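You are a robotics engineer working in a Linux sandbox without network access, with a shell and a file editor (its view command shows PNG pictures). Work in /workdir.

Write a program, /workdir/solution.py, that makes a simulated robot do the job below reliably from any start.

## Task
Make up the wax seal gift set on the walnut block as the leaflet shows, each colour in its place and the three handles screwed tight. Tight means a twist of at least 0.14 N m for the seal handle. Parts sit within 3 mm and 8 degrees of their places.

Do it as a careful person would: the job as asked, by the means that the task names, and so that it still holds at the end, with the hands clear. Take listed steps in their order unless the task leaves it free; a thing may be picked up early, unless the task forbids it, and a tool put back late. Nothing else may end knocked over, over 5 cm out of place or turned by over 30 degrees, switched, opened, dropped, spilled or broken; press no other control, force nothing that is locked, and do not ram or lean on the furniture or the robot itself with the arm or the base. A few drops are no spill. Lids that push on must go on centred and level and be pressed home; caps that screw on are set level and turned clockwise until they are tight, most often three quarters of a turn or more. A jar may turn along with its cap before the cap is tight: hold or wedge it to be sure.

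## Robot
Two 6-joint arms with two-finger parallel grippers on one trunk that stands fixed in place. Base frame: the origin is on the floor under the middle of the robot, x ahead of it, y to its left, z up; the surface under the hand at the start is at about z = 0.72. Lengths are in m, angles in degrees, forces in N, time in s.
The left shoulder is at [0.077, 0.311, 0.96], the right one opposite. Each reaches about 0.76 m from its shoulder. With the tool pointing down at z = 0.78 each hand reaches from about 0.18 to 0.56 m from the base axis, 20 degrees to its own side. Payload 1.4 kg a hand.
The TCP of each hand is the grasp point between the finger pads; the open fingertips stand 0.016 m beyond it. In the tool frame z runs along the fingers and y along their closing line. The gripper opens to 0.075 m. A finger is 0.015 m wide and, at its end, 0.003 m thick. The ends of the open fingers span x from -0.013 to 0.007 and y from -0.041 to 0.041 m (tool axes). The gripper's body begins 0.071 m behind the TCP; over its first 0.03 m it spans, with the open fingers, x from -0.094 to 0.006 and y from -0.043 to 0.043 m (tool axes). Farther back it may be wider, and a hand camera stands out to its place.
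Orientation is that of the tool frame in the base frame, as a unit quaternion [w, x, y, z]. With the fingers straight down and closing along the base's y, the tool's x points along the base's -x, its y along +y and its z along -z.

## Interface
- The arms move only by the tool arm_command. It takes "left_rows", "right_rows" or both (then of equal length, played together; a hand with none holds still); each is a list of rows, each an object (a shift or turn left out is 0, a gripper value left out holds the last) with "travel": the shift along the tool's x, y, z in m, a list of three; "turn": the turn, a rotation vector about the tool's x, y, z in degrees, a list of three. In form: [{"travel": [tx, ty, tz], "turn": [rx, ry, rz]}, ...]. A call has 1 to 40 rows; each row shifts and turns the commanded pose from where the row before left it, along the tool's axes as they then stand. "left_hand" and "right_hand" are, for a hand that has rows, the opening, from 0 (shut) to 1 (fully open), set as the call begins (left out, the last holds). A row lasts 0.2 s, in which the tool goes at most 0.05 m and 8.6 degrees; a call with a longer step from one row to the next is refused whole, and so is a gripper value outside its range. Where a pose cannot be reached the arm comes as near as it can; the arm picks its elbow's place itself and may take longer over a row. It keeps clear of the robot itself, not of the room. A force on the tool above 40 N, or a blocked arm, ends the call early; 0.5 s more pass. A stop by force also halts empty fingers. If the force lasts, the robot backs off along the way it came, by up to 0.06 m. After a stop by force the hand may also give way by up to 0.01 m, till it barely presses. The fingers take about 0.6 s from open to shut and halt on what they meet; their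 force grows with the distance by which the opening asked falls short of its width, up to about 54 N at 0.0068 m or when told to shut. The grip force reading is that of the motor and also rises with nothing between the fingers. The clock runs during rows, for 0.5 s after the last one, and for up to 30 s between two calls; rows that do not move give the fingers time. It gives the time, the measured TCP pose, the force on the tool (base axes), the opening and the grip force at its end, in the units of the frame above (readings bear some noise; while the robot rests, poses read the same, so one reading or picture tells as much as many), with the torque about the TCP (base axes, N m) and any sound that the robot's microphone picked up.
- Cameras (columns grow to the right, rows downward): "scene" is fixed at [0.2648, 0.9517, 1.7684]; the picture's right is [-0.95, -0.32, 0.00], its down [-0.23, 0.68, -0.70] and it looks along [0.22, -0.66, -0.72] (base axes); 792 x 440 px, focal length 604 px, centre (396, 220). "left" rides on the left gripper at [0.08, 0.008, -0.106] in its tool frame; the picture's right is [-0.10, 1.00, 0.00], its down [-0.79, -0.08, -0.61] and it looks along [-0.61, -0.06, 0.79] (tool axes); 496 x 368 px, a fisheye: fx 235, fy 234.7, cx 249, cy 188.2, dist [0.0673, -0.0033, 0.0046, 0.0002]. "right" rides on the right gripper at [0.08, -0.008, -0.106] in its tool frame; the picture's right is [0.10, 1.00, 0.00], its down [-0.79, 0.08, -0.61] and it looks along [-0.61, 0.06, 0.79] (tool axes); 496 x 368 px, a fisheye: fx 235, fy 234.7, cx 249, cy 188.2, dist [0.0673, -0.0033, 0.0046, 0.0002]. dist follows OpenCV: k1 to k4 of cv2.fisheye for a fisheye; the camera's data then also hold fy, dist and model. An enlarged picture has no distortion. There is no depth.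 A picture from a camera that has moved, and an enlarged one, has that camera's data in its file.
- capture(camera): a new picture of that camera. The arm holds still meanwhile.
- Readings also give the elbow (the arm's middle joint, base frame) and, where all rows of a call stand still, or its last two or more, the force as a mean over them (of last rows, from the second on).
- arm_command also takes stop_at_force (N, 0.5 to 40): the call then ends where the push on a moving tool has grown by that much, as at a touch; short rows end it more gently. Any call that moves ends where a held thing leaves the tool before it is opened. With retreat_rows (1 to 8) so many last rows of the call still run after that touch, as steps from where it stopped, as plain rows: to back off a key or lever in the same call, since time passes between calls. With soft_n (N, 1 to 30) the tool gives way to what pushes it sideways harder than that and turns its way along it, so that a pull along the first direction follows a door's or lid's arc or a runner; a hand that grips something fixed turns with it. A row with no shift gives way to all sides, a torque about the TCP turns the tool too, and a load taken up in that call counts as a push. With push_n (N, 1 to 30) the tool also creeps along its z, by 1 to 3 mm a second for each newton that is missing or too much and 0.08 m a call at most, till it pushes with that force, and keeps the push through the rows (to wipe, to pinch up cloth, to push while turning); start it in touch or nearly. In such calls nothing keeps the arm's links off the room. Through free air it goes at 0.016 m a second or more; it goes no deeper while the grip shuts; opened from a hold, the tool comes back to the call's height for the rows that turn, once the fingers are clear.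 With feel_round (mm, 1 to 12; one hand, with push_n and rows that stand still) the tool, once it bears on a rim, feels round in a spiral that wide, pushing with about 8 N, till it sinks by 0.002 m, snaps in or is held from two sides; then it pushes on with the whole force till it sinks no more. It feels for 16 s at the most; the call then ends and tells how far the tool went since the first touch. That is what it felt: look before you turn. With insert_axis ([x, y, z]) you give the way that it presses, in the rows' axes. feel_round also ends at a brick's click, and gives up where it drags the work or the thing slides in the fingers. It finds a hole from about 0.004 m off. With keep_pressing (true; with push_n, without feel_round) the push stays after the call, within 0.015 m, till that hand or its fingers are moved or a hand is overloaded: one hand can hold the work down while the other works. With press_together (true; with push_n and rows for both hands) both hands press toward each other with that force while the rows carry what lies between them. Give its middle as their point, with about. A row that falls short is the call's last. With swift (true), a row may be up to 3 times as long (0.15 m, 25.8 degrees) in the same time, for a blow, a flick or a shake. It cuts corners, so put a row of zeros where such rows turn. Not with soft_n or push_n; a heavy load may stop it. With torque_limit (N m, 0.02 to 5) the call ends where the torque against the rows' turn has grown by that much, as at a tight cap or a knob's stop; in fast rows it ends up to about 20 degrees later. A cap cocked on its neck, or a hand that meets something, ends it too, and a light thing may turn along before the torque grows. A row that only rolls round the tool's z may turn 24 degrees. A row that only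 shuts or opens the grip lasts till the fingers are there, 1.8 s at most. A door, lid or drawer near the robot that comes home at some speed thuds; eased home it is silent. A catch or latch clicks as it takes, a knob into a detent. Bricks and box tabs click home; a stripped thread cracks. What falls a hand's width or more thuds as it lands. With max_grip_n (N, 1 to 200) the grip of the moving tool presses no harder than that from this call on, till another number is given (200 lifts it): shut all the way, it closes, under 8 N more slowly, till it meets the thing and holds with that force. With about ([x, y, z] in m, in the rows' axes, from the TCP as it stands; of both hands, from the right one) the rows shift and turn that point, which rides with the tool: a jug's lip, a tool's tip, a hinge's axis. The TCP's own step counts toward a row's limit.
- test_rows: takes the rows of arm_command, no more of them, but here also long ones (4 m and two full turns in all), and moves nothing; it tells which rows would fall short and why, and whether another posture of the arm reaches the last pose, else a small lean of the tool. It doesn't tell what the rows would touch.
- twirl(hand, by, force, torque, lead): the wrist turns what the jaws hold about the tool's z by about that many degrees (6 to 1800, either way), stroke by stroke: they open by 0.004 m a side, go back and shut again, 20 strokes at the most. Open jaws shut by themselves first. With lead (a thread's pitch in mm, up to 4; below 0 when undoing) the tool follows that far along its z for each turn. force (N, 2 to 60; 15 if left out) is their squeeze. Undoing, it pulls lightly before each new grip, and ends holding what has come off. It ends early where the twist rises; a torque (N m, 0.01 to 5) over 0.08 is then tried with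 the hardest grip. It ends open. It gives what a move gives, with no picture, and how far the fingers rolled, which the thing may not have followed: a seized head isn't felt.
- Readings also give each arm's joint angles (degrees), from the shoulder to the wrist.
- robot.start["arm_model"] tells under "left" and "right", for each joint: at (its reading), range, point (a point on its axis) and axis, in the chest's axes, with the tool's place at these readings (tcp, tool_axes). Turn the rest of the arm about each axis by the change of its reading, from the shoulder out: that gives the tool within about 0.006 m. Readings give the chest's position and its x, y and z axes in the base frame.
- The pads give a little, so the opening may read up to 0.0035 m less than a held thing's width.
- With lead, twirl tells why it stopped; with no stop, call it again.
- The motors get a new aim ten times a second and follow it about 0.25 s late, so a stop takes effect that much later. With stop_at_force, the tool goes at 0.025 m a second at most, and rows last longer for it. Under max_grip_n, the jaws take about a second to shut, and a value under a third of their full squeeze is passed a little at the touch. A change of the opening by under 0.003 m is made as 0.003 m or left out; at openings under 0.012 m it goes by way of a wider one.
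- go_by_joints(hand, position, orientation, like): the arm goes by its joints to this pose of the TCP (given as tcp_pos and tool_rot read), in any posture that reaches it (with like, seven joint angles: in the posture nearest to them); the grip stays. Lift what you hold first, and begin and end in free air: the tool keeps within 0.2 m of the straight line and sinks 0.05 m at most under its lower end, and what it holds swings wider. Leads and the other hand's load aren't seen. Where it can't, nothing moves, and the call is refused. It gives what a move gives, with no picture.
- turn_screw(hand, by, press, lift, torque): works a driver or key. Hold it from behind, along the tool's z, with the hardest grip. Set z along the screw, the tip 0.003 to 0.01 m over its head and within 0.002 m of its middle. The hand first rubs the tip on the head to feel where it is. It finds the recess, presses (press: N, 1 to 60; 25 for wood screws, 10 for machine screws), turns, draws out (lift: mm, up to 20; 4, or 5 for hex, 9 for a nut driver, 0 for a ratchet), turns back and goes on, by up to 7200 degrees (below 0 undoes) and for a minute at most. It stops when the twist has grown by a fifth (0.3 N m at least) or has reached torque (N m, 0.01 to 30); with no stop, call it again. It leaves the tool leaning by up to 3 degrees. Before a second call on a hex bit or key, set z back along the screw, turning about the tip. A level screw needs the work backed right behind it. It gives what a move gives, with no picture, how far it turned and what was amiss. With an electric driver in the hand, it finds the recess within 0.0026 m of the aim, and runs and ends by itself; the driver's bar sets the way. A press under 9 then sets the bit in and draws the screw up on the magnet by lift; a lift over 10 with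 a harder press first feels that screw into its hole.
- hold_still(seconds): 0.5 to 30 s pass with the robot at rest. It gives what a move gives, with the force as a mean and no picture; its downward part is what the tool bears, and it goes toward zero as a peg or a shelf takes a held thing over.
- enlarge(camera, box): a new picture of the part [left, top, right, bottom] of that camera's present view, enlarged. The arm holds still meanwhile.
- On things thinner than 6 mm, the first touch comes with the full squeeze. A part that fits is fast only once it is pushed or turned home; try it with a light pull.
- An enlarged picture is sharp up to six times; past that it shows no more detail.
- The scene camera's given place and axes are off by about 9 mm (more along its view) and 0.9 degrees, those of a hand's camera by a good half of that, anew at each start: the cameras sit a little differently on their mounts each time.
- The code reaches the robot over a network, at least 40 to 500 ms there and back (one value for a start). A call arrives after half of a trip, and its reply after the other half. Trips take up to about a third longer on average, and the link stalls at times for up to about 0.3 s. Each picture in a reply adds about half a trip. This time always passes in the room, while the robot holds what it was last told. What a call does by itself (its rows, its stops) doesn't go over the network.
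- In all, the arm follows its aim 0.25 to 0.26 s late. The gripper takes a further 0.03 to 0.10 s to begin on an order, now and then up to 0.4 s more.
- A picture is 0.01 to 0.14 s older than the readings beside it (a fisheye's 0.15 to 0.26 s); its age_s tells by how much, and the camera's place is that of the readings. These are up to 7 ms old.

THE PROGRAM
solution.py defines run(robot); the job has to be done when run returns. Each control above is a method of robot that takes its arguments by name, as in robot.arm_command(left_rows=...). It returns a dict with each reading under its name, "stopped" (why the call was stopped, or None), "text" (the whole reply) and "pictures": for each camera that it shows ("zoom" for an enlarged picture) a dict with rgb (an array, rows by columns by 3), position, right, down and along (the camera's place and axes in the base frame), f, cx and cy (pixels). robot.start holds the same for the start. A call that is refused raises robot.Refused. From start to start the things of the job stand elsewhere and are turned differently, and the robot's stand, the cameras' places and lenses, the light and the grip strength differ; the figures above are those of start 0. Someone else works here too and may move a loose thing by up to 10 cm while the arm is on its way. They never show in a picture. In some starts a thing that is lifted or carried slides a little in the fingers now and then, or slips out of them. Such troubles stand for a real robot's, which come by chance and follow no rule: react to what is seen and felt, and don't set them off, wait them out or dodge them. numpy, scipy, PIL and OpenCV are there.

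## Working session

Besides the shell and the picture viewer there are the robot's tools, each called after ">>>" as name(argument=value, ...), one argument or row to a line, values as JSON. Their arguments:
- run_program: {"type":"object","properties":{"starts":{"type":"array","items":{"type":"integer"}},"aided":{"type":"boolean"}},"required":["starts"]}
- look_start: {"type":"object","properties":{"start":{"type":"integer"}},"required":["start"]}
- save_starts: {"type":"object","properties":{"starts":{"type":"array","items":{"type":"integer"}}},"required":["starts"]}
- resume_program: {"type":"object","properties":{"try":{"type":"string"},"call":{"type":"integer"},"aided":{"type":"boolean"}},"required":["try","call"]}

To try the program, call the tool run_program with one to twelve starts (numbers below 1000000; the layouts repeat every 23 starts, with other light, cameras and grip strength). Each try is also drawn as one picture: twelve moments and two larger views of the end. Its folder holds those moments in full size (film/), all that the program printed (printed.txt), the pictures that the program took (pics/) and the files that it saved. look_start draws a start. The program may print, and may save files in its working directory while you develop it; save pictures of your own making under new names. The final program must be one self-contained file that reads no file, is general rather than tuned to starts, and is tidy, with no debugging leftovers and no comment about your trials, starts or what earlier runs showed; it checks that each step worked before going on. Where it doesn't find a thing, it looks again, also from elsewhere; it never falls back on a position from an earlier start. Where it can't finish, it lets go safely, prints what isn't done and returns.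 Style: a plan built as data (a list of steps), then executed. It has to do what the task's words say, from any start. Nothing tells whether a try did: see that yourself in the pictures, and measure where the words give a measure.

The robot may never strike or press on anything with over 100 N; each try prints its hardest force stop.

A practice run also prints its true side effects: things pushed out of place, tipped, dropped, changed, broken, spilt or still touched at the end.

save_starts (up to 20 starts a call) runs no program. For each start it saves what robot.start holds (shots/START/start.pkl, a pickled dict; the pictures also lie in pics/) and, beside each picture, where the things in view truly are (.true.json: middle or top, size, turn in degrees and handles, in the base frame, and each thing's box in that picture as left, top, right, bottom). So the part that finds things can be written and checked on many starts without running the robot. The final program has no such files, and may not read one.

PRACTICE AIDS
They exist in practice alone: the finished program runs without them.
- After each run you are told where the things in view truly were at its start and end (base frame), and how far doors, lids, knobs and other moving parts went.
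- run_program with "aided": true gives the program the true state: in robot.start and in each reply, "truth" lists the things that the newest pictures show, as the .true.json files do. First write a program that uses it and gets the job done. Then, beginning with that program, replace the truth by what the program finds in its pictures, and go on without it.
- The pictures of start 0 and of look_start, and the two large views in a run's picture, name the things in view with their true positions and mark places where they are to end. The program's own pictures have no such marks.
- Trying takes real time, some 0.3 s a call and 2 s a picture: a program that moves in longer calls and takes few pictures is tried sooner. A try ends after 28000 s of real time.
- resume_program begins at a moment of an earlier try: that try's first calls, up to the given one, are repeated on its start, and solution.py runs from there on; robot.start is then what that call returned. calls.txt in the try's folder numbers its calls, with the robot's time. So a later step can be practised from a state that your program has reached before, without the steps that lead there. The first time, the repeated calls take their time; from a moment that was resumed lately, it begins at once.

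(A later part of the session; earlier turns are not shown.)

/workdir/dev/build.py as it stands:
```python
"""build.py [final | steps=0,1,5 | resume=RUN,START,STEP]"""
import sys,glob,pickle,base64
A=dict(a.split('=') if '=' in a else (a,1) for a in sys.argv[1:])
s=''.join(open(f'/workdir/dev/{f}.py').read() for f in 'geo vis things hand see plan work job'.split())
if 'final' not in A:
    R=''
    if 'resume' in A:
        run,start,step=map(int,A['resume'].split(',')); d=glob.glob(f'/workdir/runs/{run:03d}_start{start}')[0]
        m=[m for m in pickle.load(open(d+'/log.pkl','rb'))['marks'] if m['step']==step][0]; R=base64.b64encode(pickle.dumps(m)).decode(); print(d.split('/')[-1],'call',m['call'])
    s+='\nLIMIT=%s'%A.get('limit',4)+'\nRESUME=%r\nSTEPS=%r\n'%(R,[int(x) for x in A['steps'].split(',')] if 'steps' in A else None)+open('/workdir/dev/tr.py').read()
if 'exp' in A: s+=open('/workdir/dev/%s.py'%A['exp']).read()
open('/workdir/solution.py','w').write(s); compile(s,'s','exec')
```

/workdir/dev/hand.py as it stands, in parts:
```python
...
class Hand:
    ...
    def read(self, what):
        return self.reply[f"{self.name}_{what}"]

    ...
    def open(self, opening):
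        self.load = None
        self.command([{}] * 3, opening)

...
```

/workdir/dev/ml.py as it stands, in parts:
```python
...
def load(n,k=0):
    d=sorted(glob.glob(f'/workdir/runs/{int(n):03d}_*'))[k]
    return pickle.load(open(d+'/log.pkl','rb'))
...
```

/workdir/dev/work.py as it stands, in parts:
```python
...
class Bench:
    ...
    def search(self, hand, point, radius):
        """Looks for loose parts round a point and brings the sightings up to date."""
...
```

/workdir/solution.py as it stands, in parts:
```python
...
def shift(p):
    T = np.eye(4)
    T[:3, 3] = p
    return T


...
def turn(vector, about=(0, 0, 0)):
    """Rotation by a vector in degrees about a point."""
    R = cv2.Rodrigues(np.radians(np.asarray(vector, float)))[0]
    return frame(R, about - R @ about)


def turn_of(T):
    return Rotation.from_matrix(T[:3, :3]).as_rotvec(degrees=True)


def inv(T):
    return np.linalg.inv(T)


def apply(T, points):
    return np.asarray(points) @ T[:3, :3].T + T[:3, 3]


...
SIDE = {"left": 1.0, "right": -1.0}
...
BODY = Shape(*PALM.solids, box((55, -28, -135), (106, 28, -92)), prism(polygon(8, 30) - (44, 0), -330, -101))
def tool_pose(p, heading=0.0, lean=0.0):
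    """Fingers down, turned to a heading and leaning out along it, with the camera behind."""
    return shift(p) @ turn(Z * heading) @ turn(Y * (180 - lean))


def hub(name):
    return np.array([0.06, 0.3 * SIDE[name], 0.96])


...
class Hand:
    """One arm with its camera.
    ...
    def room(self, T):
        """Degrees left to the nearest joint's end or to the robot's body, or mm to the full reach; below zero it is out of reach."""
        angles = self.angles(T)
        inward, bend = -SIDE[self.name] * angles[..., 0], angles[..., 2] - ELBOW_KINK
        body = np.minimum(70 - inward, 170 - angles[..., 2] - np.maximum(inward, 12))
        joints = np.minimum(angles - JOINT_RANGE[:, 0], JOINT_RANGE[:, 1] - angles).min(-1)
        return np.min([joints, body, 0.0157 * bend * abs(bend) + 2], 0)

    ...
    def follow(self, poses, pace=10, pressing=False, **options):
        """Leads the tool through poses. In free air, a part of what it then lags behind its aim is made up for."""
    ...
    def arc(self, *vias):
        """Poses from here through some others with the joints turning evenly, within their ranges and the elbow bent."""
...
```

```bash
cd /workdir/dev; cat see.py
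```

```text
# ---------------------------------------------------------------- finding things

NEAREST, CLOSE, LIKELY, CERTAIN = 0.02, 0.3, 0.25, 0.45


@dataclass(eq=False)
class Sighting:
    part: Part
    pose: np.ndarray
    score: float
    distance: float


def middle_of(part, T):
    return apply(T, part.form.shape.middle)


def rivals(a, b):
    """Whether two sightings are accounts of the same thing."""
    reach = 0.55 * (a.part.form.shape.radius + b.part.form.shape.radius)
    return a.part.colour == b.part.colour and length(middle_of(a.part, a.pose) - middle_of(b.part, b.pose)) < reach


def nearest_turn(form, goal, T):
    return max(goal @ form.turns, key=lambda G: (G[:3, :3] * T[:3, :3]).sum())


def attitude(form, up, yaw, middle=(0, 0, 0)):
    """The pose of a part with its middle at a place and one of its directions pointing up."""
    return shift(middle) @ turn(Z * yaw) @ turn(swing(up, Z)) @ shift(-form.shape.middle)


def silhouette(view, things, size=None, corner=0, scale=1):
    mask = np.zeros(size or view.rgb.shape[:2], np.uint8)
    for shape, T in things:
        for solid in shape.solids:
            points = apply(T, solid.corners)
            if ((points - view.eye) @ view.pose[:3, 2]).min() < NEAREST:
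                points = apply(T, spread(*solid.ends, 0.01)[0])
                points = points[(points - view.eye) @ view.pose[:3, 2] > NEAREST]
            if len(points):
                pixels = (view.pixels(points) - corner) * scale
                cv2.fillConvexPoly(mask, cv2.convexHull(np.int32(np.rint(8 * pixels))), 1, shift=3)
    return mask.astype(np.float32)


def grown(mask, pixels):
    disc = cv2.getStructuringElement(cv2.MORPH_ELLIPSE, (2 * int(abs(pixels) + 0.5) + 1,) * 2)
    return (cv2.dilate if pixels > 0 else cv2.erode)(mask, disc)


def search_block(view, middle):
    """The poses near a place at which pale pockets in a green frame match the picture best."""
    step, half, reach = 4, np.array([23, 37]), 85
    pockets, top, border = np.zeros((3, *(2 * half[::-1] + 1)), np.float32)
    for place, outline in POCKETS.values():
        cv2.fillPoly(pockets, [np.int32(8 * ((outline(0) + place) / step + half))], 1, shift=3)
    cv2.fillPoly(top, [np.int32(rectangle(145, 255) / step + half)], 1)
    cv2.polylines(border, [np.int32(rectangle(162, 272) / step + half)], True, 1, 3)
    pattern = np.dstack([pockets / pockets.sum() - (top - pockets) / (top - pockets).sum(), border / border.sum()])
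    signs = np.dstack([view.likeness("pale"), view.likeness("green")])
    grid = np.dstack(np.meshgrid(*[np.arange(-reach, reach + 1) * step * MM] * 2, [0]))
    found = []
    for pitch, yaw in product((-6, -3, 0, 3, 6), range(0, 360, 5)):
        T = turn(view.pose[:3, 0] * pitch, view.eye) @ shift(middle) @ turn(Z * yaw)
        pixels = view.pixels(apply(T, grid))
        score = cv2.matchTemplate(sample(signs, pixels) * view.shows(pixels)[..., None], pattern, cv2.TM_CCORR)
        _, best, _, (i, j) = cv2.minMaxLoc(score)
        found.append((best, T @ shift(grid[j + half[1], i + half[0]])))
    return [T for _, T in sorted(found, key=lambda f: -f[0])[:8]]


def guesses(view, form, spot, evidence, earlier):
    """Poses near a spot at which a part, lying as it did earlier or another way, covers the evidence well."""
    cell, inner, outer = form.shape.radius / 16, 22, 36
    scale, centre = length(spot - view.eye) / view.f / cell, view.pixels(spot)
    pixels = centre + np.dstack(np.meshgrid(*[np.arange(-outer, outer + 1)] * 2)) / scale
    patch = sample(evidence, pixels) * view.shows(pixels, 0)
    sight, tries, kept = unit(spot - view.eye), [], []
    poses = [shift(spot - apply(T, form.shape.middle)) @ T for T in earlier]
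    poses += [attitude(form, up, yaw, spot) for up, yaw in product(form.rests + form.leanings, range(0, 360, form.yaw_step))]
    for i, T in enumerate(poses):
        mask = silhouette(view, [(form.skin, T)], (2 * inner + 1,) * 2, centre - inner / scale, scale)
        _, cover, _, place = cv2.minMaxLoc(cv2.matchTemplate(patch, mask, cv2.TM_CCORR))
        tries.append((cover * (1.05 if i < len(earlier) else form.usual(T) ** 0.5), T, place))
    tries.sort(key=lambda t: -t[0])
    for cover, T, place in tries:
        if len(kept) == form.guesses or (kept and cover < 0.7 * tries[0][0]):
            break
        if all(form.apart(T, other) > 20 for other in kept):
            ray = view.rays(centre + (np.array(place) + inner - outer) / scale)
            kept.append(shift(view.eye + ray * ((spot - view.eye) @ sight) / (ray @ sight) - spot) @ T)
    return kept


def landed(view, part, T):
    """The poses along the line of sight at which a part touches the ground, the nearest to the given one first."""
    sight = unit(middle_of(part, T) - view.eye)
    ahead = FOOTING.landings(apply(T, part.form.shape.surface), sight, np.arange(-80, 80, 0.5) * MM)
    return [shift(sight * d) @ T for d in sorted(ahead, key=abs)] or [T]


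def judge(view, part, T, like, clear, blockers):
    """Fits a part to the picture and rates how well its edges, its colour and its footing agree."""
    form, sight = part.form, middle_of(part, T) - view.eye
    distance, sight = length(sight), unit(sight)
    level = np.ptp(SURFACE.heights[SURFACE.cells(apply(T, form.shape.surface))]) < MM
    tilt = 2 if level and form.lean(T) < 1 else 8
    slack = (3 + 25 * distance * length(sight[:2]) / abs(sight[2])) / abs(sight[2])
    span = max(4.0, 3 * MM * view.f / distance)
    T, edges = fit(view, form.shape, T, [tilt, tilt, 8], 2.5 * np.eye(3) + np.outer(sight, sight) * slack / 2,
                   blockers, view.outline(part.colour), span)
    mask = silhouette(view, [(form.skin, T)])
    beside = grown(mask, span) * (1 - grown(silhouette(view, [(form.shape, T)]), 1)) * (4 if part.colour == "white" else 1)
    covered = (mask * like).sum()
    colour = covered / (covered + (mask * (1 - like) * clear).sum() + (beside * like).sum() + 1)
    whole = min(1, 1.3 * covered / (mask.sum() + 1)) * view.shows(view.pixels(apply(T, form.shape.corners))).mean()
    lacking = landed(view, part, T)[0][:3, 3] - T[:3, 3]
    footing = 0.5 + 0.5 / (1 + (length(lacking) / MM / slack / 2) ** 2)
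    footing *= np.interp(form.lean(T), [4, 10], [1, 0.7 if level else 1]) * np.interp(-sight[2], [0.2, 0.4], [0.3, 1])
    T = shift(lacking * np.interp(distance, [0.12, 0.3], [0.5, 1])) @ T
    return Sighting(part, T, edges * colour * np.sqrt(whole) * footing * form.usual(T), distance)


def colour_map(view, colour, faded):
    """How much each pixel looks like a part of this colour, given what of the fixture lies behind it."""
    like = view.likeness(colour, faded)
    if colour == "green":
        rim = silhouette(view, [(Shape(FRAME), HERE)]) * (1 - silhouette(view, [(Shape(BLOCK), HERE)]))
        return like * (1 - 0.5 * grown(rim, 4))
    if colour == "white":
        return like * (1 - 0.5 * grown(silhouette(view, [(FLOORS, HERE)]), 5))
    if colour == "gold":
        dull = np.clip(6 * (view.tone[..., 2] - 0.3), 0, 1) * (abs(view.tone[..., 1] - 0.35) < 0.3)
        return np.maximum(like, dull * (1 - grown(silhouette(view, [(FIXTURE, HERE)]), 4)))
    return like


def identify(view, parts, spot, clear, blockers, earlier):
    """The best account of a patch of colour: one of some parts, as it was seen earlier or in a new pose."""
    def belief(new):
        form = new.part.form
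        known = any(s.part is new.part and s.score > LIKELY and s.distance < CLOSE and form.apart(s.pose, new.pose) < 20
                    for s in earlier)
        return new.score * (1.3 if known and form.is_unclear(new.pose, unit(spot - view.eye)) else 1)

    earlier = [s for s in earlier if s.part in parts and length(middle_of(s.part, s.pose) - spot) < 0.06
               and silhouette(view, [(s.part.form.shape, s.pose)], (1, 1), view.pixels(spot)).any()]
    likes = {colour: colour_map(view, colour, faded=True) * clear for colour in {part.colour for part in parts}}
    best, starts = None, [(s.part, s.pose) for s in earlier]
    for part in parts:
        like, poses = likes[part.colour], [s.pose for s in earlier if s.part is part]
        starts += [(part, T) for guess in guesses(view, part.form, spot, like - (1 - like) * clear, poses)
                   for T in landed(view, part, guess)]
    while starts:
        new = max((judge(view, part, T, likes[part.colour], clear, blockers) for part, T in starts), key=belief)
        if best and new.score < best.score + 0.02:
            break
        best, starts = new, [(new.part, new.pose @ slide) for slide in new.part.form.slides]
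    return best


def detect(view, parts, blockers, earlier):
    """The parts that show in a picture."""
    found, blockers = [], list(blockers)
    taken = grown(silhouette(view, blockers), 2)
    for colour in dict.fromkeys(part.colour for part in PARTS.values()):
        suspects = [p for p in parts if colour in (p.colour, IN_GLARE.get(p.colour))]
        left = grown(grown(np.uint8(colour_map(view, colour, faded=False) * (1 - taken) > 0.6), -3), 3)
        while suspects and left.any():
            _, labels, stats, centres = cv2.connectedComponentsWithStats(left)
            blob = 1 + stats[1:, cv2.CC_STAT_AREA].argmax()
            ray = view.rays(centres[blob])
            distance = min(GROUND.landings((view.eye - 8 * MM * Z)[None], ray, np.arange(0.04, 1, MM)), default=1)
            spot, area = view.eye + distance * ray, stats[blob, cv2.CC_STAT_AREA] * (distance / view.f / MM) ** 2
            fitting = [p for p in suspects if 0.12 * (p.form.shape.radius / MM) ** 2 < area < 4000]
            on_table = -0.34 < spot[0] < 0.3 and abs(spot[1]) < 0.56
            best = on_table and identify(view, fitting, spot, 1 - taken, blockers + [(RAISED, HERE)], earlier)
            if best and best.score > 0.15:
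                found.append(best)
                blockers.append((best.part.form.shape, best.pose))
                mask = grown(silhouette(view, blockers[-1:]), MM * view.f / distance)
                taken, left = np.maximum(taken, mask), grown(grown(left * np.uint8(1 - mask), -3), 3)
            else:
                left[labels == blob] = 0
    return found


def refit(view, part, T, blockers, turns, shifts, pivot=None, starts=(HERE,)):
    """The pose of a part that is known to be about somewhere, and how well it fits."""
    span, blockers = MM * view.f / length(middle_of(part, T) - view.eye), blockers + [(RAISED, HERE)]

    def best_from(poses, spans):
        return max((fit(view, part.form.shape, P, turns, shifts, blockers, view.outline(part.colour), span * mm, T, pivot)
                    for P, mm in product(poses, spans)), key=lambda f: f[1])

    found, _ = best_from([start @ T for start in starts], (1.5, 4))
    return best_from([found @ slide for slide in [HERE, *part.form.slides]], (1, 2.5))


def in_fingers(view, part, T, tool, blockers, firm):
    """The pose of a held part and how well it fits. That it has swung or slid is believed only if that fits better.

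    Nor is a firm hold readily taken to have crept on the pads."""
    closing, pads = tool[:3, 1], apply(tool, 10 * MM * Z)
    across, spin = np.outer(closing, closing), np.outer(T[:3, 2], T[:3, 2])
    turns, shifts, pivot = 1.5 * np.eye(3) + 7 * (across + spin), 3 * np.eye(3) - 2 * across, apply(inv(T), pads)
    kept = refit(view, part, T, blockers, turns, shifts, pivot)
    if firm:
        unmoved = refit(view, part, T, blockers, turns, 0.15 * np.eye(3) + 0.3 * across, pivot)
        kept = unmoved if unmoved[1] > kept[1] - 0.09 else kept
    if kept[1] > 0.55:
        return kept
    slides = [shift(tool[:3, :3] @ [x * MM, 0, z * MM]) @ turn(closing * swung, pads)
              for x, z in ((0, 0), (7, 0), (-7, 0), (0, 6)) for swung in (0, 15, -15)]
    slid = refit(view, part, T, blockers, turns, shifts, pivot, slides)
    return slid if slid[1] > kept[1] + 0.12 else kept


def astray(view, form, T, goal):
    """How far the corners of a part seem from their places at the most; depth, which shows less well, counts less."""
    corners = apply(T, form.shape.corners)
    off, sight = corners - apply(nearest_turn(form, goal, T), form.shape.corners), unit(corners - view.eye)
    return length(off - 0.5 * sight * (off * sight).sum(1, keepdims=True)).max()


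class Landmarks:
    """The edges that a picture should show of the fixture and of the parts that are in their places."""
    middle = np.zeros(3)

    def __init__(self, view, fixture, placed, blockers, gap):
        found, fixture = [], (fixture, HERE)
        for thing in [fixture, *placed]:
            shape, T = thing
            points, along, outline = shape.edges(apply(inv(T), view.eye), gap)
            points, along = apply(T, points), along @ T[:3, :3].T
            keep = view.shows(view.pixels(points)) & ((points[:, 2] > 0.5 * MM) | (thing is fixture))
            keep[keep] = ~view.hidden(points[keep], blockers + [other for other in placed if other is not thing])
            found.append((points[keep], along[keep], outline[keep] & (thing is fixture)))
        self.found = [np.concatenate(x) for x in zip(*found)]

    def edges(self, eye, gap):
        return self.found


def localise(view, tool, point, placed, blockers):
    """The tool's pose as the set in a picture tells it, and how much of the block's top (0 to 1) bears that out."""
    top = ring(np.array(list(product(range(-70, 71, 10), range(-125, 126, 10)))), 0) * MM
    shown = (view.shows(view.pixels(top)) & ~view.hidden(top, blockers)).mean()
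    if shown < 0.08:
        return tool, 0.0
    span, pale = MM * view.f / length(point - view.eye), view.likeness("pale")
    marks = Landmarks(view, FIXTURE, placed, blockers, 5 * MM / span)

    def best_from(*starts):
        return max((fit(view, marks, shift(view.pose[:3, :2] @ [x, y] * MM), 0.8, 3, [], pale, max(3, span * mm), HERE, tool[:3, 3])
                    for x, y, mm in starts), key=lambda f: f[1])

    T, score = best_from((0, 0, 1.5), (0, 0, 4), *ring(polygon(6, 4), 2))
    if score < 0.36:
        farther = best_from(*ring(polygon(9, 9), 2), *ring(polygon(15, 15), 2))
        T, score = farther if farther[1] > score + 0.05 else (T, score)
    return inv(T) @ tool, shown * (score > 0.3)


def orient(view, tool, point, placed, blockers):
    """The tool's pose as the board's edges tell it, or None. As they leave much open, it comes with a covariance (mm, degrees)."""
    span, cork = MM * view.f / length(point - view.eye), view.likeness("cork")
    marks = Landmarks(view, BARE, placed, blockers, MM)
    starts = [(0, 0, 2), (0, 0, 5), *ring(polygon(6, 5), 2.5), *ring(polygon(10, 11), 2.5)]
    T, score = max((fit(view, marks, shift(view.pose[:3, :2] @ [x, y] * MM), 0.7, 5, [], cork, max(3, span * mm), HERE, tool[:3, 3])
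                    for x, y, mm in starts), key=lambda f: f[1] - 0.01 * length(apply(f[0], point) - point) / MM)
    if score < 0.45 or not (found := edge_marks(view, marks, T, cork, [], 2)):
        return None
    points, pull, place, weight = found
    J = np.c_[unit(pull), np.radians(np.cross(points - tool[:3, 3], unit(pull))) / MM] / 1.3
    return inv(T) @ tool, inv(J.T @ (J * met(place, weight)[:, None]) + 1e-4 * np.eye(6))
```

```bash
cd /workdir/runs; grep -H "passed its limit" 0[2-4]*/printed.txt | sed -E 's/printed.txt:Setback on the way to//; s/the force on the tool passed its limit//; s/\(the readings.*//' | cut -c1-200; echo; grep -c "out of reach" 04[4-8]*/trace.txt | grep -v ":0"
```

```text
020_start0/printed.txt:blue stick in slot 3: the left arm was stopped: stopped in row 4 (left hand):  at 55 N 
023_start2/ the teal handle tight on the square die: the right arm was stopped: stopped in row 6 (right hand):  at 40 N 
024_start0/ the teal handle tight on the square die: the left arm was stopped: stopped in row 5 (left hand):  at 40 N 
028_start10/ the handles within easy reach: the left arm was stopped: stopped in row 1 (left hand):  at 40 N 
030_start25/ the yellow handle tight on the triangular die: the right arm was stopped: stopped in row 22 (right hand):  at 40 N 
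030_start3/ the handles within easy reach: the left arm was stopped: stopped in row 1 (left hand):  at 40 N 
039_start113/ the square die in the square pocket: the right arm was stopped: stopped in row 12 (right hand):  at 40 N 
042_start160/ the pink handle tight on the hexagonal die: the right arm was stopped: stopped in row 11 (right hand):  at 40 N 
042_start22/ the pink handle tight on the hexagonal die: the right arm was stopped: stopped in row 10 (right hand):  at 40 N 
042_start22/ the pink handle tight on the hexagonal die: the right arm was stopped: stopped in row 12 (right hand):  at 40 N 
042_start22/ the pink handle tight on the hexagonal die: the right arm was stopped: stopped in row 12 (right hand):  at 40 N 
042_start22/ the pink handle tight on the hexagonal die: the right arm was stopped: stopped in row 12 (right hand):  at 40 N 
042_start22/ the pink handle tight on the hexagonal die: the right arm was stopped: stopped in row 12 (right hand):  at 40 N 
042_start22/ the pink handle tight on the hexagonal die: the right arm was stopped: stopped in row 12 (right hand):  at 40 N 
042_start22/ the pink handle tight on the hexagonal die: the right arm was stopped: stopped in row 11 (right hand):  at 40 N 
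042_start22/ the pink handle tight on the hexagonal die: the right arm was stopped: stopped in row 11 (right hand):  at 40 N 
042_start22/ the pink handle tight on the hexagonal die: the right arm was stopped: stopped in row 12 (right hand):  at 40 N 
042_start22/ the pink handle tight on the hexagonal die: the right arm was stopped: stopped in row 13 (right hand):  at 40 N 
042_start22/ the pink handle tight on the hexagonal die: the right arm was stopped: stopped in row 12 (right hand):  at 40 N 
043_start22/ the pink handle tight on the hexagonal die: the right arm was stopped: stopped in row 13 (right hand):  at 40 N 
043_start22/ the pink handle tight on the hexagonal die: the right arm was stopped: stopped in row 10 (right hand):  at 40 N 
043_start22/ the pink handle tight on the hexagonal die: the right arm was stopped: stopped in row 11 (right hand):  at 40 N 
045_start205/ the pink handle tight on the hexagonal die: the right arm was stopped: stopped in row 12 (right hand):  at 40 N 
045_start207/ the tea light in the round pocket: the left arm was stopped: stopped in row 16 (left hand):  at 40 N 
048_start228/ the square die in the square pocket: the right arm was stopped: stopped in row 5 (right hand):  at 76 N 

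047_start220/trace.txt:1
048_start228/trace.txt:1
048_start230/trace.txt:3
048_start234/trace.txt:2
```

```bash
cd /workdir/runs; for s in 047_start220 048_start230 048_start234; do echo == $s; grep -B4 -A2 "out of reach" $s/trace.txt | cut -c1-250; done; cd ../dev; cat > c105.py <<'E'
"""least elbow angles at pictures, per dev run"""
import pickle,numpy as np,glob,sys
for run in sys.argv[1:]:
    for d in sorted(glob.glob('/workdir/runs/%03d_start*'%int(run))):
        try: L=pickle.load(open(d+'/log.pkl','rb'))
        except Exception: continue
        marks=L['marks']
        low=[(v['call'],v['hand'][0],round(v['joints'][3]),max((m for m in marks if m['call']<=v['call']),key=lambda m:m['call'])['step'],'L' if v['load'] else '') for v in L['views'] if v['joints'][3]<36]
        if low: print(d.split('/')[-1],low)
E
python3 c105.py 46 47 48
```

```text
== 047_start220
561  961    fit teal handle q0.76 at [ 35.4 -40.3   9. ] t1.9 moved [0.9 2.5 1.1] [ 1.7 -0.6 -0.5] TRUE[1 2 1] t0
561  961   gap 0.0 err [-1.2 -2.  -1.2] F [0.9, 0.4, 0.4] M [0.03, -0.01, 0.01]
564  972   shut w25.2 g41.6 F [6.1, 1.0, 2.7]
566  976   pressed [0.5 4.6 3.5] [ 1.2 -1.   3. ] F [3.1, -0.1, 3.9] M [0.02, 0.01, 0.42] w25.5
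567  977   ! right F [-2.7 -1.7  0.2]  right hand out of reach, approached as far as the arm can: row 1 (row 1: the arm can't take that pose from this posture; short by 0.0 m and 3.0 degrees)
568  977    loc q0.46 shown0.52 [-0.3 -0.6 -0.3] [-1.5 -3.4  0.2]
568  977    fit square die q0.72 at [ 35.8 -40.4  -6.3] t1.5 moved [ 0.9 -1.1 -2.9] [-0.5 -0.6  0.5] TRUE[ 1  2 -1] t0
== 048_start230
145  234    settle left 5 0.7 [-20  33   0 110   6  77 -31]
145  234   lag [-0.4 -0.5 -1.9]
146  234    fit blue stick q0.84 at [ -1.6 391.2  20.9] t89.9 moved [0.1 0.3 0.2] [ 0.   0.  -0.8] TRUE[-1  0 -1] t90
146  234  put False [-220.7  258.8   -8.8] r[ 29.4 166.5  44.6]
147  239   ! left F [0.7 0.7 0. ]  left hand out of reach, approached as far as the arm can: row 17 (row 17: the arm would meet the robot's body; short by 0.01 m and 3.0 degrees)
150  241    loc q0.60 shown0.43 [ 0.4 -0.8  0.2] [3.3 3.3 0.3]
150  241    anchor left 17 innov [ 0.4 -0.8  0.2] [3.3 3.3 0.3] bias [-0.3  0.1 -0.3  4.3 -2.9 -1.1] base [493.7  12.3 752. ]
150  241    fit blue stick q0.82 at [-204.8  273.4   81.9] t143.2 moved [-0.2  0.1  0.2] [ 0.6 -0.6 -0.3] TRUE[-1 -1 -1] t143
151  242   ! left F [ 0.2 -1.  -1.2]  left hand out of reach, approached as far as the arm can: row 1 (row 1: the arm would meet the robot's body; short by 0.009 m and 1.0 degrees)
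153  244   ! left F [ 0.3  0.3 -0.6]  left hand out of reach, approached as far as the arm can: row 2 (row 2: the arm would meet the robot's body; short by 0.005 m and 0.0 degrees)
155  246   pressed [17.9 16.2 98.9] [ 6.9 -2.2 -2.7] F [0.6, 1.7, -1.0] M [0.04, -0.01, 0.01] w13.9
161  255    anchor left 18 innov [-0.1  0.5  0.2] [ 2.5 -1.   5.5] bias [-0.3  0.1 -0.5  4.4 -2.8 -1.1] base [493.7  12.2 752.4]
== 048_start234
591 1104    fit teal handle q0.75 at [ 35.  -40.4   9.5] t1.2 moved [-1.7  2.   0.9] [ 1.4  1.1 -0.4] TRUE[2 0 0] t0
591 1104   gap 0.0 err [-3.  -2.5 -0.4] F [-0.3, 0.4, 0.6] M [0.0, -0.01, -0.02]
594 1112   shut w25.2 g45.0 F [-5.0, -0.7, 0.4]
596 1116   pressed [1.  3.6 2.9] [ 0.9 -1.   2.5] F [0.6, -0.5, 4.3] M [-0.01, 0.02, 0.33] w25.2
597 1118   ! right F [ 0.  -0.5  0.3]  right hand out of reach, approached as far as the arm can: row 1 (row 1: the arm can't take that pose from this posture; short by 0.0 m and 3.0 degrees)
598 1118    loc q0.40 shown0.51 [-0.2 -0.5 -0.2] [-3.2 -2.   0.2]
598 1118    fit square die q0.70 at [ 35.5 -40.4  -5.9] t1.8 moved [ 1.2 -1.4 -3. ] [-0.8 -0.6  0.9] TRUE[ 2  1 -2] t0
--
924 1793    fit yellow handle q0.56 at [-32.2 -40.3   8.9] t0.9 moved [-1.1  2.3  0.6] [ 1.7  0.8 -1.1] TRUE[1 1 1] t0
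924 1793   gap 0.0 err [-1.2 -1.8 -0.4] F [2.0, 0.4, 0.2] M [-0.01, 0.01, 0.03]
927 1801   shut w25.3 g45.2 F [-0.5, -0.3, -0.2]
929 1804   pressed [2.  0.3 3.3] [-0.  -0.1  3.3] F [-1.7, -1.2, 2.5] M [-0.02, -0.03, 0.45] w25.2
930 1806   ! right F [0.8 0.5 1.7]  right hand out of reach, approached as far as the arm can: row 1 (row 1: the arm can't take that pose from this posture; short by 0.0 m and 3.0 degrees)
931 1806    loc q0.39 shown0.39 [-0.1 -0.5  0.1] [-1.8 -1.5 -1.4]
931 1806    fit triangular die q0.74 at [-31.8 -40.2  -6.8] t1.7 moved [ 1.3 -1.1 -2.1] [-0.1 -0.4 -0. ] TRUE[-1  5 -1] t0
046_start213 [(104, 'l', 35, 2, 'L')]
047_start228 [(264, 'r', 34, 8, 'L'), (269, 'r', 32, 8, '')]
047_start229 [(239, 'r', 33, 8, '')]
048_start228 [(243, 'r', 30, 8, 'L'), (246, 'r', 28, 8, 'L')]
```

```bash
cd /workdir/dev; awk '$1>=130 && $1<=175' ../runs/048_start230/trace.txt | cut -c1-260; python3 - <<'E'
import pickle,numpy as np
np.set_printoptions(precision=3,suppress=True,linewidth=200)
L=pickle.load(open('/workdir/runs/048_start230/log.pkl','rb'))
for v in L['views']:
    if 138<=v['call']<=165: print(v['call'],v['hand'],v['joints'],v['reading'][:3,3],v['reading'][:3,2],v['reading'][:3,0])
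E
cd ../runs; grep -H "robot's body\|robot itself" 0[3-4]*/trace.txt | cut -c1-220 | head -40
```

```text
130  213    anchor left 15 innov [ 0.9  0.2 -0.1] [-1.7 -0.8  4.8] bias [-0.3 -0.   0.3  3.8 -2.8 -1.2] base [493.2  12.6 750.6]
130  213    board q0.76 [-0.  -0.2  0. ] [ 0.6 -0.7  1.2]
130  213    see blue stic 0.71 [  1 398 -21] t90 TRUE[ 0  0 -1] t90
130  213  take left  cost 1.0 w15 open29 lean30 roll0 skew0 room48
134  218    anchor left 16 innov [-0.   0.1 -0.2] [-6.4  1.9  5.4] bias [-0.3 -0.   0.4  3.7 -2.8 -1.2] base [493.2  12.6 750.2]
134  218    board q0.73 [-0.  -0.3 -0. ] [ 0.2 -0.5  1.2]
134  218    see blue stic 0.76 [  0 399 -21] t90 TRUE[ 1 -1 -1] t90
134  218  take left  cost -2.0 w15 open29 lean30 roll-0 skew0 room46
139  226   shut w14.2 g16.5 F [0.0, 0.0, 2.2]
145  234    settle left 5 0.7 [-20  33   0 110   6  77 -31]
145  234   lag [-0.4 -0.5 -1.9]
146  234    fit blue stick q0.84 at [ -1.6 391.2  20.9] t89.9 moved [0.1 0.3 0.2] [ 0.   0.  -0.8] TRUE[-1  0 -1] t90
146  234  put False [-220.7  258.8   -8.8] r[ 29.4 166.5  44.6]
147  239   ! left F [0.7 0.7 0. ]  left hand out of reach, approached as far as the arm can: row 17 (row 17: the arm would meet the robot's body; short by 0.01 m and 3.0 degrees)
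150  241    loc q0.60 shown0.43 [ 0.4 -0.8  0.2] [3.3 3.3 0.3]
150  241    anchor left 17 innov [ 0.4 -0.8  0.2] [3.3 3.3 0.3] bias [-0.3  0.1 -0.3  4.3 -2.9 -1.1] base [493.7  12.3 752. ]
150  241    fit blue stick q0.82 at [-204.8  273.4   81.9] t143.2 moved [-0.2  0.1  0.2] [ 0.6 -0.6 -0.3] TRUE[-1 -1 -1] t143
151  242   ! left F [ 0.2 -1.  -1.2]  left hand out of reach, approached as far as the arm can: row 1 (row 1: the arm would meet the robot's body; short by 0.009 m and 1.0 degrees)
153  244   ! left F [ 0.3  0.3 -0.6]  left hand out of reach, approached as far as the arm can: row 2 (row 2: the arm would meet the robot's body; short by 0.005 m and 0.0 degrees)
155  246   pressed [17.9 16.2 98.9] [ 6.9 -2.2 -2.7] F [0.6, 1.7, -1.0] M [0.04, -0.01, 0.01] w13.9
161  255    anchor left 18 innov [-0.1  0.5  0.2] [ 2.5 -1.   5.5] bias [-0.3  0.1 -0.5  4.4 -2.8 -1.1] base [493.7  12.2 752.4]
161  255    board q0.80 [-0.1 -0.4  0.2] [2.7 0.2 1.5]
161  255    see blue stic 0.78 [-219  273  -20] t1 TRUE[ 0  0 -1] t0; tea light 0.51 [-116  128  -11] t1 TRUE[0 1 0] t0
161  255  take left  cost 3.2 w13 open22 lean18 roll11 skew12 room16
165  260    anchor left 19 innov [ 0.2  0.2 -0.2] [-0.9  0.   5. ] bias [-0.3  0.2 -0.6  4.5 -2.8 -1.1] base [493.9  12.2 752.3]
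165  260    board q0.77 [ 0.1 -0.3 -0.1] [1.3 0.1 1.3]
165  260    see blue stic 0.72 [-219  274  -19] t2 TRUE[ 0 -1 -2] t0
165  260  take left  cost 1.2 w13 open22 lean18 roll13 skew12 room19
170  267   shut w12.9 g17.7 F [2.6, 0.6, 3.1]
172  269   lag [ 0.9 -0.  -1.3]
173  269    fit blue stick q0.48 at [-213.8  281.5   19.9] t11.0 moved [ 2.4 -0.8 -0.9] [0.1 2.2 2.5] TRUE[ 1 -4 -5] t3
173  269    fit blue stick q0.49 at [-213.9  281.8   20.2] t11.0 moved [ 2.5 -0.6 -0.9] [-0.   2.5  2.8] TRUE[ 2 -4 -6] t3
173  269    fit blue stick q0.48 at [-213.8  281.5   19.9] t11.0 chosen TRUE[ 1 -4 -5] t3
173  269  put True [ 0.  45.  -6.8] r[  0.   0. 180.]
146 left [-19.7, 33.1, 0.0, 110.2, 6.4, 76.8, -30.6] [0.487 0.435 0.793] [ 0.539 -0.051 -0.841] [-0.812  0.235 -0.534]
150 left [-35.0, 29.7, 0.0, 122.9, 56.4, 41.5, -59.9] [0.276 0.33  0.824] [ 0.164 -0.798 -0.58 ] [-0.945  0.04  -0.324]
161 left [5.3, 25.9, 0.0, 114.1, 45.7, 93.4, -1.9] [0.331 0.286 0.814] [-0.094  0.07  -0.993] [-0.987  0.124  0.102]
165 left [-5.4, 12.1, 0.0, 137.6, 25.8, 75.1, -52.8] [0.303 0.314 0.791] [ 0.099 -0.25  -0.963] [-0.655  0.712 -0.252]
031_start72/trace.txt:144  327   ! left F [ 3.2 -3.2 -0.5]  left hand out of reach, approached as far as the arm can: row 4 (row 4: the arm would meet the robot's body; short by 0.004 m and 0.0 degrees)
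048_start230/trace.txt:147  239   ! left F [0.7 0.7 0. ]  left hand out of reach, approached as far as the arm can: row 17 (row 17: the arm would meet the robot's body; short by 0.01 m and 3.0 degrees)
048_start230/trace.txt:151  242   ! left F [ 0.2 -1.  -1.2]  left hand out of reach, approached as far as the arm can: row 1 (row 1: the arm would meet the robot's body; short by 0.009 m and 1.0 degrees)
048_start230/trace.txt:153  244   ! left F [ 0.3  0.3 -0.6]  left hand out of reach, approached as far as the arm can: row 2 (row 2: the arm would meet the robot's body; short by 0.005 m and 0.0 degrees)
```

```bash
cd /workdir/runs; python3 - <<'E'
import glob,re
import numpy as np
for f in sorted(glob.glob('0[34]*/trace.txt')):
    L=open(f).read().split('\n'); put=None
    for l in L:
        if ' put ' in l: put=l
        m=re.search(r'pressed \[([^\]]*)\]',l)
        if m and put and 'put False' in put:
            v=[float(x) for x in m.group(1).split()]
            if v[2]>14 or v[2]<1.5: print(f,l[:150])
            put=None
E
```

```text
030_start4/trace.txt 501  825   pressed [-0.6 -0.2  1.4] [-0.1  0.2  0.1] F [-0.9, 1.1, 4.2] M [0.07, -0.03, -0.04] w25.4
030_start9/trace.txt 391  693   pressed [0.4 0.1 0.1] [ 0.2 -0.  -0.1] F [-2.3, 0.1, 1.7] M [0.06, 0.0, -0.01] w25.1
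030_start9/trace.txt 419  743   pressed [0.2 0.2 0.6] [-0.1 -0.1 -0.2] F [-0.2, 0.0, 2.0] M [0.01, 0.02, -0.03] w25.5
031_start73/trace.txt 615 1160   pressed [-1.1 -0.1  1.4] [-0.1  0.4 -0.1] F [-1.5, -0.4, 3.0] M [0.09, 0.04, 0.0] w25.4
039_start111/trace.txt 283  431   pressed [ 0.  -0.7  0.9] [-0.5 -0.2 -0.2] F [0.3, -0.1, 0.0] M [-0.01, 0.01, -0.01] w6.3
039_start112/trace.txt 319  539   pressed [-0.1 -2.3  1. ] [-0.5 -0.2 -0.2] F [0.0, -0.1, 1.9] M [-0.01, 0.05, 0.03] w25.6
040_start86/trace.txt 327  567   pressed [0.6 0.4 1.2] [ 0.3  0.1 -0. ] F [-1.4, 0.2, 4.3] M [0.12, 0.04, 0.02] w25.6
041_start115/trace.txt 755 1504   pressed [ 0.3 -0.9  0.5] [-0.1 -0.1 -0.2] F [0.6, 0.0, 0.8] M [0.02, 0.06, -0.03] w25.4
041_start119/trace.txt 622 1159   pressed [-0.8 -0.3  1.1] [-0.   0.3  0.1] F [-0.9, 0.2, 3.6] M [0.08, -0.04, 0.02] w25.5
041_start123/trace.txt 735 1350   pressed [ 0.1 -0.3  1. ] [-0.1  0.2  0.1] F [0.4, -0.9, 5.3] M [-0.01, 0.0, 0.0] w0.0
041_start130/trace.txt 335  490   pressed [0.3 0.1 1.1] [ 0.1  0.1 -0.1] F [0.6, -0.7, 5.3] M [-0.04, 0.04, -0.03] w25.4
041_start130/trace.txt 514  883   pressed [-0.2 -1.1  0.9] [ 0.   0.  -0.1] F [-1.1, 0.2, 5.1] M [0.06, 0.03, -0.02] w25.3
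041_start130/trace.txt 598 1024   pressed [0.7 1.8 0.8] [ 0.8 -0.  -0.2] F [1.7, -1.7, 5.8] M [0.0, 0.07, -0.01] w25.6
041_start130/trace.txt 862 1548   pressed [-0.1  1.6  0.6] [ 0.4  0.2 -0.2] F [-1.7, 0.3, 1.8] M [0.06, 0.04, -0.02] w25.5
041_start133/trace.txt 349  514   pressed [0.1 0.3 1.1] [-0.3 -0.3 -0.2] F [-1.3, 0.5, 9.8] M [0.06, 0.03, -0.02] w25.4
043_start170/trace.txt 272  573   pressed [0.4 0.4 1. ] [ 0.2 -0.  -0.3] F [-0.3, -0.6, 0.7] M [0.03, 0.04, -0.01] w25.4
043_start22/trace.txt 126  252   pressed [1.1 0.  0.7] [-0.4 -0.4  0. ] F [-1.3, -1.9, 3.0] M [-0.03, -0.03, -0.02] w6.3
044_start130/trace.txt 540  881   pressed [-0.4 -0.1  0.9] [-0.1  0.1  0.1] F [-0.6, 0.4, 2.6] M [0.04, 0.03, 0.01] w25.5
044_start147/trace.txt 684 1208   pressed [0.  0.2 1.4] [-0.3 -0.1  0.2] F [-0.5, 0.5, 6.2] M [0.05, -0.08, -0.01] w25.4
044_start170/trace.txt 481  927   pressed [ 0.2 -0.1  1.2] [-0.   0.1 -0.2] F [-0.1, 0.6, 6.0] M [0.06, -0.02, -0.03] w25.8
044_start170/trace.txt 701 1362   pressed [0.7 0.1 1.1] [ 0.1 -0.2 -0.2] F [1.2, 1.6, 4.1] M [0.03, 0.0, 0.0] w25.4
044_start22/trace.txt 270  478   pressed [0.  0.7 1.3] [-0.2 -0.1  0. ] F [0.7, -0.6, -0.5] M [0.01, -0.01, 0.01] w6.5
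044_start22/trace.txt 751 1432   pressed [-0.3 -0.2  0.5] [-0.1  0.2  0. ] F [-1.0, 0.2, 5.3] M [-0.1, -0.06, -0.04] w25.5
046_start214/trace.txt 392  640   pressed [ 0.2 25.4 18.7] [ 8.5  2.1 -1.3] F [0.6, 2.6, 16.3] M [-0.11, 0.01, 0.01] w25.5
046_start218/trace.txt 1074 1849   pressed [-0.3 -0.1  1.3] [0.1 0.1 0.3] F [-1.0, -0.3, 2.5] M [-0.01, 0.04, -0.04] w25.5
046_start219/trace.txt 361  580   pressed [-0.2 -0.6  1.2] [0.1 0.1 0.1] F [0.0, -0.5, 7.4] M [0.07, 0.05, 0.04] w25.5
047_start222/trace.txt 465  827   pressed [-0.9 -0.6  1.1] [-0.1  0.3  0.1] F [-0.6, -0.2, 1.5] M [0.0, 0.04, 0.01] w24.8
047_start227/trace.txt 331  602   pressed [-0.6  1.   0.1] [ 0.   0.2 -0.1] F [-1.4, -0.1, 2.0] M [0.01, -0.01, 0.0] w25.6
047_start227/trace.txt 693 1455   pressed [0.6 0.1 1.4] [-0.4 -0.1  0.1] F [0.4, 0.1, 4.6] M [0.09, 0.04, 0.0] w25.9
048_start230/trace.txt 155  246   pressed [17.9 16.2 98.9] [ 6.9 -2.2 -2.7] F [0.6, 1.7, -1.0] M [0.04, -0.01, 0.01] w13.9
048_start230/trace.txt 572  918   pressed [-1.5  0.8  1.3] [0.2 0.2 0.3] F [0.3, 2.5, 10.9] M [0.13, -0.02, 0.01] w25.4
```

```bash
cd /workdir/dev; cat e12.py | head -50; grep -l test_rows *.py old/*.py; grep -B3 -A8 "robot's body" ../runs/031_start72/trace.txt | cut -c1-200; cat geo.py | sed -n 1,110p
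```

```text
import pickle
def run(robot):
    L=[]; rng=np.random.default_rng(2)
    H=[Hand(robot,n) for n in SIDE]
    for h in H: h.follow(h.arc(tool_pose([0.3, 0.45 * SIDE[h.name], 0.96])))
    for h in H:
        n=0
        while n<(330 if h.name=='left' else 120):
            p=np.array([rng.uniform(.12,.45),rng.uniform(-.15,.3)*SIDE[h.name],rng.uniform(.74,1.0)])
            d=p-hub(h.name); T=tool_pose(p,np.degrees(np.arctan2(d[1],d[0])),rng.uniform(-30,50))@turn(X*rng.uniform(-25,25))@turn(Z*rng.uniform(-100,100))
            if h.room(T)<7: continue
            n+=1; S=inv(h.reading)@T
            try: t=robot.test_rows(**{h.name+'_rows':[{"travel":S[:3,3].tolist(),"turn":turn_of(S).tolist()}]})['text']
            except robot.Refused as e: t='REFUSED '+str(e)
            L.append((h.name,T,t))
    pickle.dump(L,open('log.pkl','wb'))
e12.py
138  315    anchor left 9 innov [ 0.2 -0.4 -0. ] [ 3.7 -2.1  1.1] bias [-0.6 -0.5 -0.8 -2.5 -0.4 -1. ] base [527.8 117.4 752.4]
138  315    fit blue stick q0.89 at [-206.7  154.6   33. ] t150.0 moved [-0.4 -1.1  1.4] [ 1.1 -1.2 -0.9] TRUE[-2  2  2] t29
142  323   pressed [ 1.4 -1.1  2.3] [-0.6  0.1  0. ] F [-1.4, -0.5, 3.6] M [0.04, -0.09, -0.03] w14.0
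144  327   ! left F [ 3.2 -3.2 -0.5]  left hand out of reach, approached as far as the arm can: row 4 (row 4: the arm would meet the robot's body; short by 0.004 m and 0.0 degrees)
148  334    see blue stic 0.85 [-216  163  -21] t0 TRUE[2 1 0] t0
148  334  take left  cost 1.3 w13 open27 lean15 roll0 skew0 room19
152  341    see blue stic 0.80 [-214  164  -22] t1 TRUE[0 0 1] t0
152  341  take left  cost -0.1 w13 open27 lean16 roll0 skew0 room18
158  351   shut w12.3 g19.3 F [-0.5, -0.4, -0.3]
160  354   lag [ 0.8  0.  -1.3]
161  354    loc q0.45 shown0.23 [0.3 0.1 0.5] [-1.8 -2.   3.5]
161  354    fit blue stick q0.84 at [-213.6  162.    16.7] t0.7 moved [-0.3  1.4  0. ] [ 0.8  0.6 -1. ] TRUE[ 1  2 -1] t0
from collections import Counter, namedtuple
from contextlib import suppress
from dataclasses import dataclass
from functools import cache, cached_property
from itertools import product

import cv2
import numpy as np
from scipy.interpolate import interp1d
from scipy.spatial import ConvexHull
from scipy.spatial.transform import Rotation

# ---------------------------------------------------------------- geometry

MM = 0.001
X, Y, Z = np.eye(3)


def unit(v):
    v = np.asarray(v, float)
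    return v / np.maximum(np.linalg.norm(v, axis=-1, keepdims=True), 1e-12)


def length(v):
    return np.linalg.norm(v, axis=-1)


def shift(p):
    T = np.eye(4)
    T[:3, 3] = p
    return T


def frame(R, p=(0, 0, 0)):
    T = shift(p)
    T[:3, :3] = R
    return T


def turn(vector, about=(0, 0, 0)):
    """Rotation by a vector in degrees about a point."""
    R = cv2.Rodrigues(np.radians(np.asarray(vector, float)))[0]
    return frame(R, about - R @ about)


def turn_of(T):
    return Rotation.from_matrix(T[:3, :3]).as_rotvec(degrees=True)


def inv(T):
    return np.linalg.inv(T)


def apply(T, points):
    return np.asarray(points) @ T[:3, :3].T + T[:3, 3]


def angle(a, b):
    return np.degrees(np.arccos(np.clip(unit(a) @ unit(b), -1, 1)))


def bearing(v):
    return np.degrees(np.arctan2(v[1], v[0]))


def swing(a, b):
    """Rotation vector of the shortest turn from direction a to direction b."""
    return unit(np.cross(a, b) + 1e-9 * X) * angle(a, b)


def offset(A, B):
    """What takes pose A to pose B: a rotation vector and a shift, in the axes that both are given in."""
    return turn_of(B @ inv(A)), B[:3, 3] - A[:3, 3]


def nudged(T, rotation, travel):
    """Poses turned about their own origins and shifted."""
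    moved = turn(rotation) @ T
    moved[..., :3, 3] = T[..., :3, 3] + travel
    return moved


def alike(T, other, mm, degrees):
    """Which poses are near another one."""
    trace = (T[..., :3, :3] * other[:3, :3]).sum((-1, -2))
    return (length(T[..., :3, 3] - other[:3, 3]) < mm * MM) & (trace > 1 + 2 * np.cos(np.radians(degrees)))


def polygon(sides, inner, phase=0.0):
    a = np.radians(phase + (np.arange(sides) + 0.5) * 360 / sides)
    return inner / np.cos(np.pi / sides) * np.stack([np.cos(a), np.sin(a)], 1)


def rectangle(x, y):
    return np.array([[x, y], [-x, y], [-x, -y], [x, -y]]) / 2


def ring(outline, z):
    return np.c_[outline, np.full(len(outline), z)]


def spread(A, B, gap):
    """Points about a gap apart on the segments A-B, and the segment of each."""
    count = np.maximum(1, np.round(length(B - A) / gap)).astype(int)
    index = np.repeat(np.arange(len(A)), count)
    part = (np.arange(count.sum()) - np.repeat(np.cumsum(count) - count, count) + 0.5) / count[index]
    return A[index] + (B - A)[index] * part[:, None], index


class Solid:
```

View /workdir/start0/pics/000_scene.png

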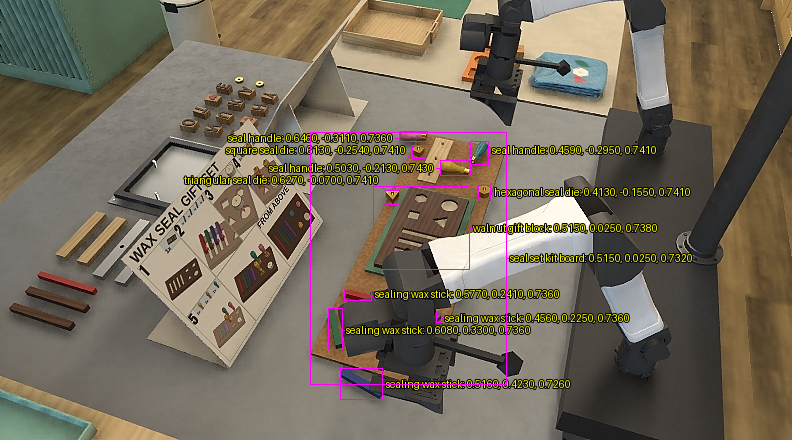

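```bash
cd /workdir/dev; cat > e13.py <<'E'

import pickle
def run(robot):
    L=[]; rng=np.random.default_rng(3)
    H=[Hand(robot,n) for n in SIDE]
    for h in H: h.follow(h.arc(tool_pose([0.3, 0.45 * SIDE[h.name], 0.96])))
    for h in H:
        n=0
        while n<(600 if h.name=='left' else 200):
            p=np.array([rng.uniform(.22,.38),rng.uniform(-.05,.5)*SIDE[h.name],rng.uniform(.725,.86)])
            d=p-hub(h.name); T=tool_pose(p,np.degrees(np.arctan2(d[1],d[0])),rng.uniform(-35,55))@turn(X*rng.uniform(-60,60))@turn(Z*rng.uniform(-115,115))
            if h.room(T)<5 or apply(T,BODY.corners)[:,2].min()<0.72: continue
            if apply(T,BODY.corners)[:,0].min()>0.24: continue
            n+=1; path=h.arc(shift(Z*0.12)@T); path=path[2:-1:3]+[path[-1],T]
            S=inv(np.array([h.reading]+path[:-1]))@np.array(path)
            try: t=robot.test_rows(**{h.name+'_rows':[{"travel":s[:3,3].tolist(),"turn":turn_of(s).tolist()} for s in S]})['text']
            except robot.Refused as e: t='REFUSED '+str(e)
            L.append((h.name,T,t,len(S)))
    pickle.dump(L,open('log.pkl','wb'))
E
python3 build.py final exp=e13; tail -3 ../solution.py
```

```text
            except robot.Refused as e: t='REFUSED '+str(e)
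            L.append((h.name,T,t,len(S)))
    pickle.dump(L,open('log.pkl','wb'))
```

>>> run_program(
  starts=[230],
  aided=true,
)

```text
start 230: the program ran to its end; ended at 108 s after 804 calls; force stops 0; side effects: none; picture: runs/049_start230/film.png
truly, at the start (base frame, m): square seal die middle [0.613, -0.254, 0.741], turned 72.0 degrees; hexagonal seal die middle [0.413, -0.155, 0.741], turned 159.0 degrees; triangular seal die middle [0.627, -0.07, 0.741], turned -99.0 degrees; sealing wax stick middle [0.577, 0.241, 0.736], turned 92.0 degrees; sealing wax stick middle [0.608, 0.33, 0.736], turned 32.0 degrees; sealing wax stick middle [0.516, 0.423, 0.726], turned -143.0 degrees; sealing wax stick middle [0.456, 0.225, 0.736], turned -112.0 degrees; tea light middle [0.399, 0.154, 0.737], turned -70.0 degrees; seal handle middle [0.459, -0.295, 0.741], turned -10.0 degrees; seal handle middle [0.646, -0.311, 0.736], turned 4.0 degrees; seal handle middle [0.503, -0.213, 0.743], turned -177.0 degrees; folded blue t-shirt middle [0.29, -0.747, 0.751], turned -89.0 degrees; round stamp middle [0.46, -0.67, 0.736], turned -90.0 degrees; folded blue t-shirt middle [0.294, -0.754, 0.73], turned -91.0 degrees; walnut gift block middle [0.515, 0.025, 0.738], turned -90.0 degrees; seal set kit board middle [0.515, 0.025, 0.732], turned -90.0 degrees
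truly, at the end (base frame, m): square seal die middle [0.613, -0.254, 0.741], turned 72.0 degrees; hexagonal seal die middle [0.413, -0.155, 0.741], turned 159.0 degrees; triangular seal die middle [0.627, -0.07, 0.741], turned -99.0 degrees; sealing wax stick middle [0.577, 0.241, 0.736], turned 92.0 degrees; sealing wax stick middle [0.608, 0.33, 0.736], turned 32.0 degrees; sealing wax stick middle [0.516, 0.423, 0.726], turned -143.0 degrees; sealing wax stick middle [0.456, 0.225, 0.736], turned -112.0 degrees; tea light middle [0.399, 0.154, 0.737], turned -70.0 degrees; seal handle middle [0.459, -0.295, 0.741], turned -10.0 degrees; seal handle middle [0.646, -0.311, 0.736], turned 4.0 degrees; seal handle middle [0.503, -0.213, 0.743], turned -177.0 degrees; round stamp middle [0.46, -0.67, 0.736], turned -90.0 degrees; folded blue t-shirt middle [0.29, -0.747, 0.751], turned -89.0 degrees; folded blue t-shirt middle [0.294, -0.754, 0.73], turned -91.0 degrees
```

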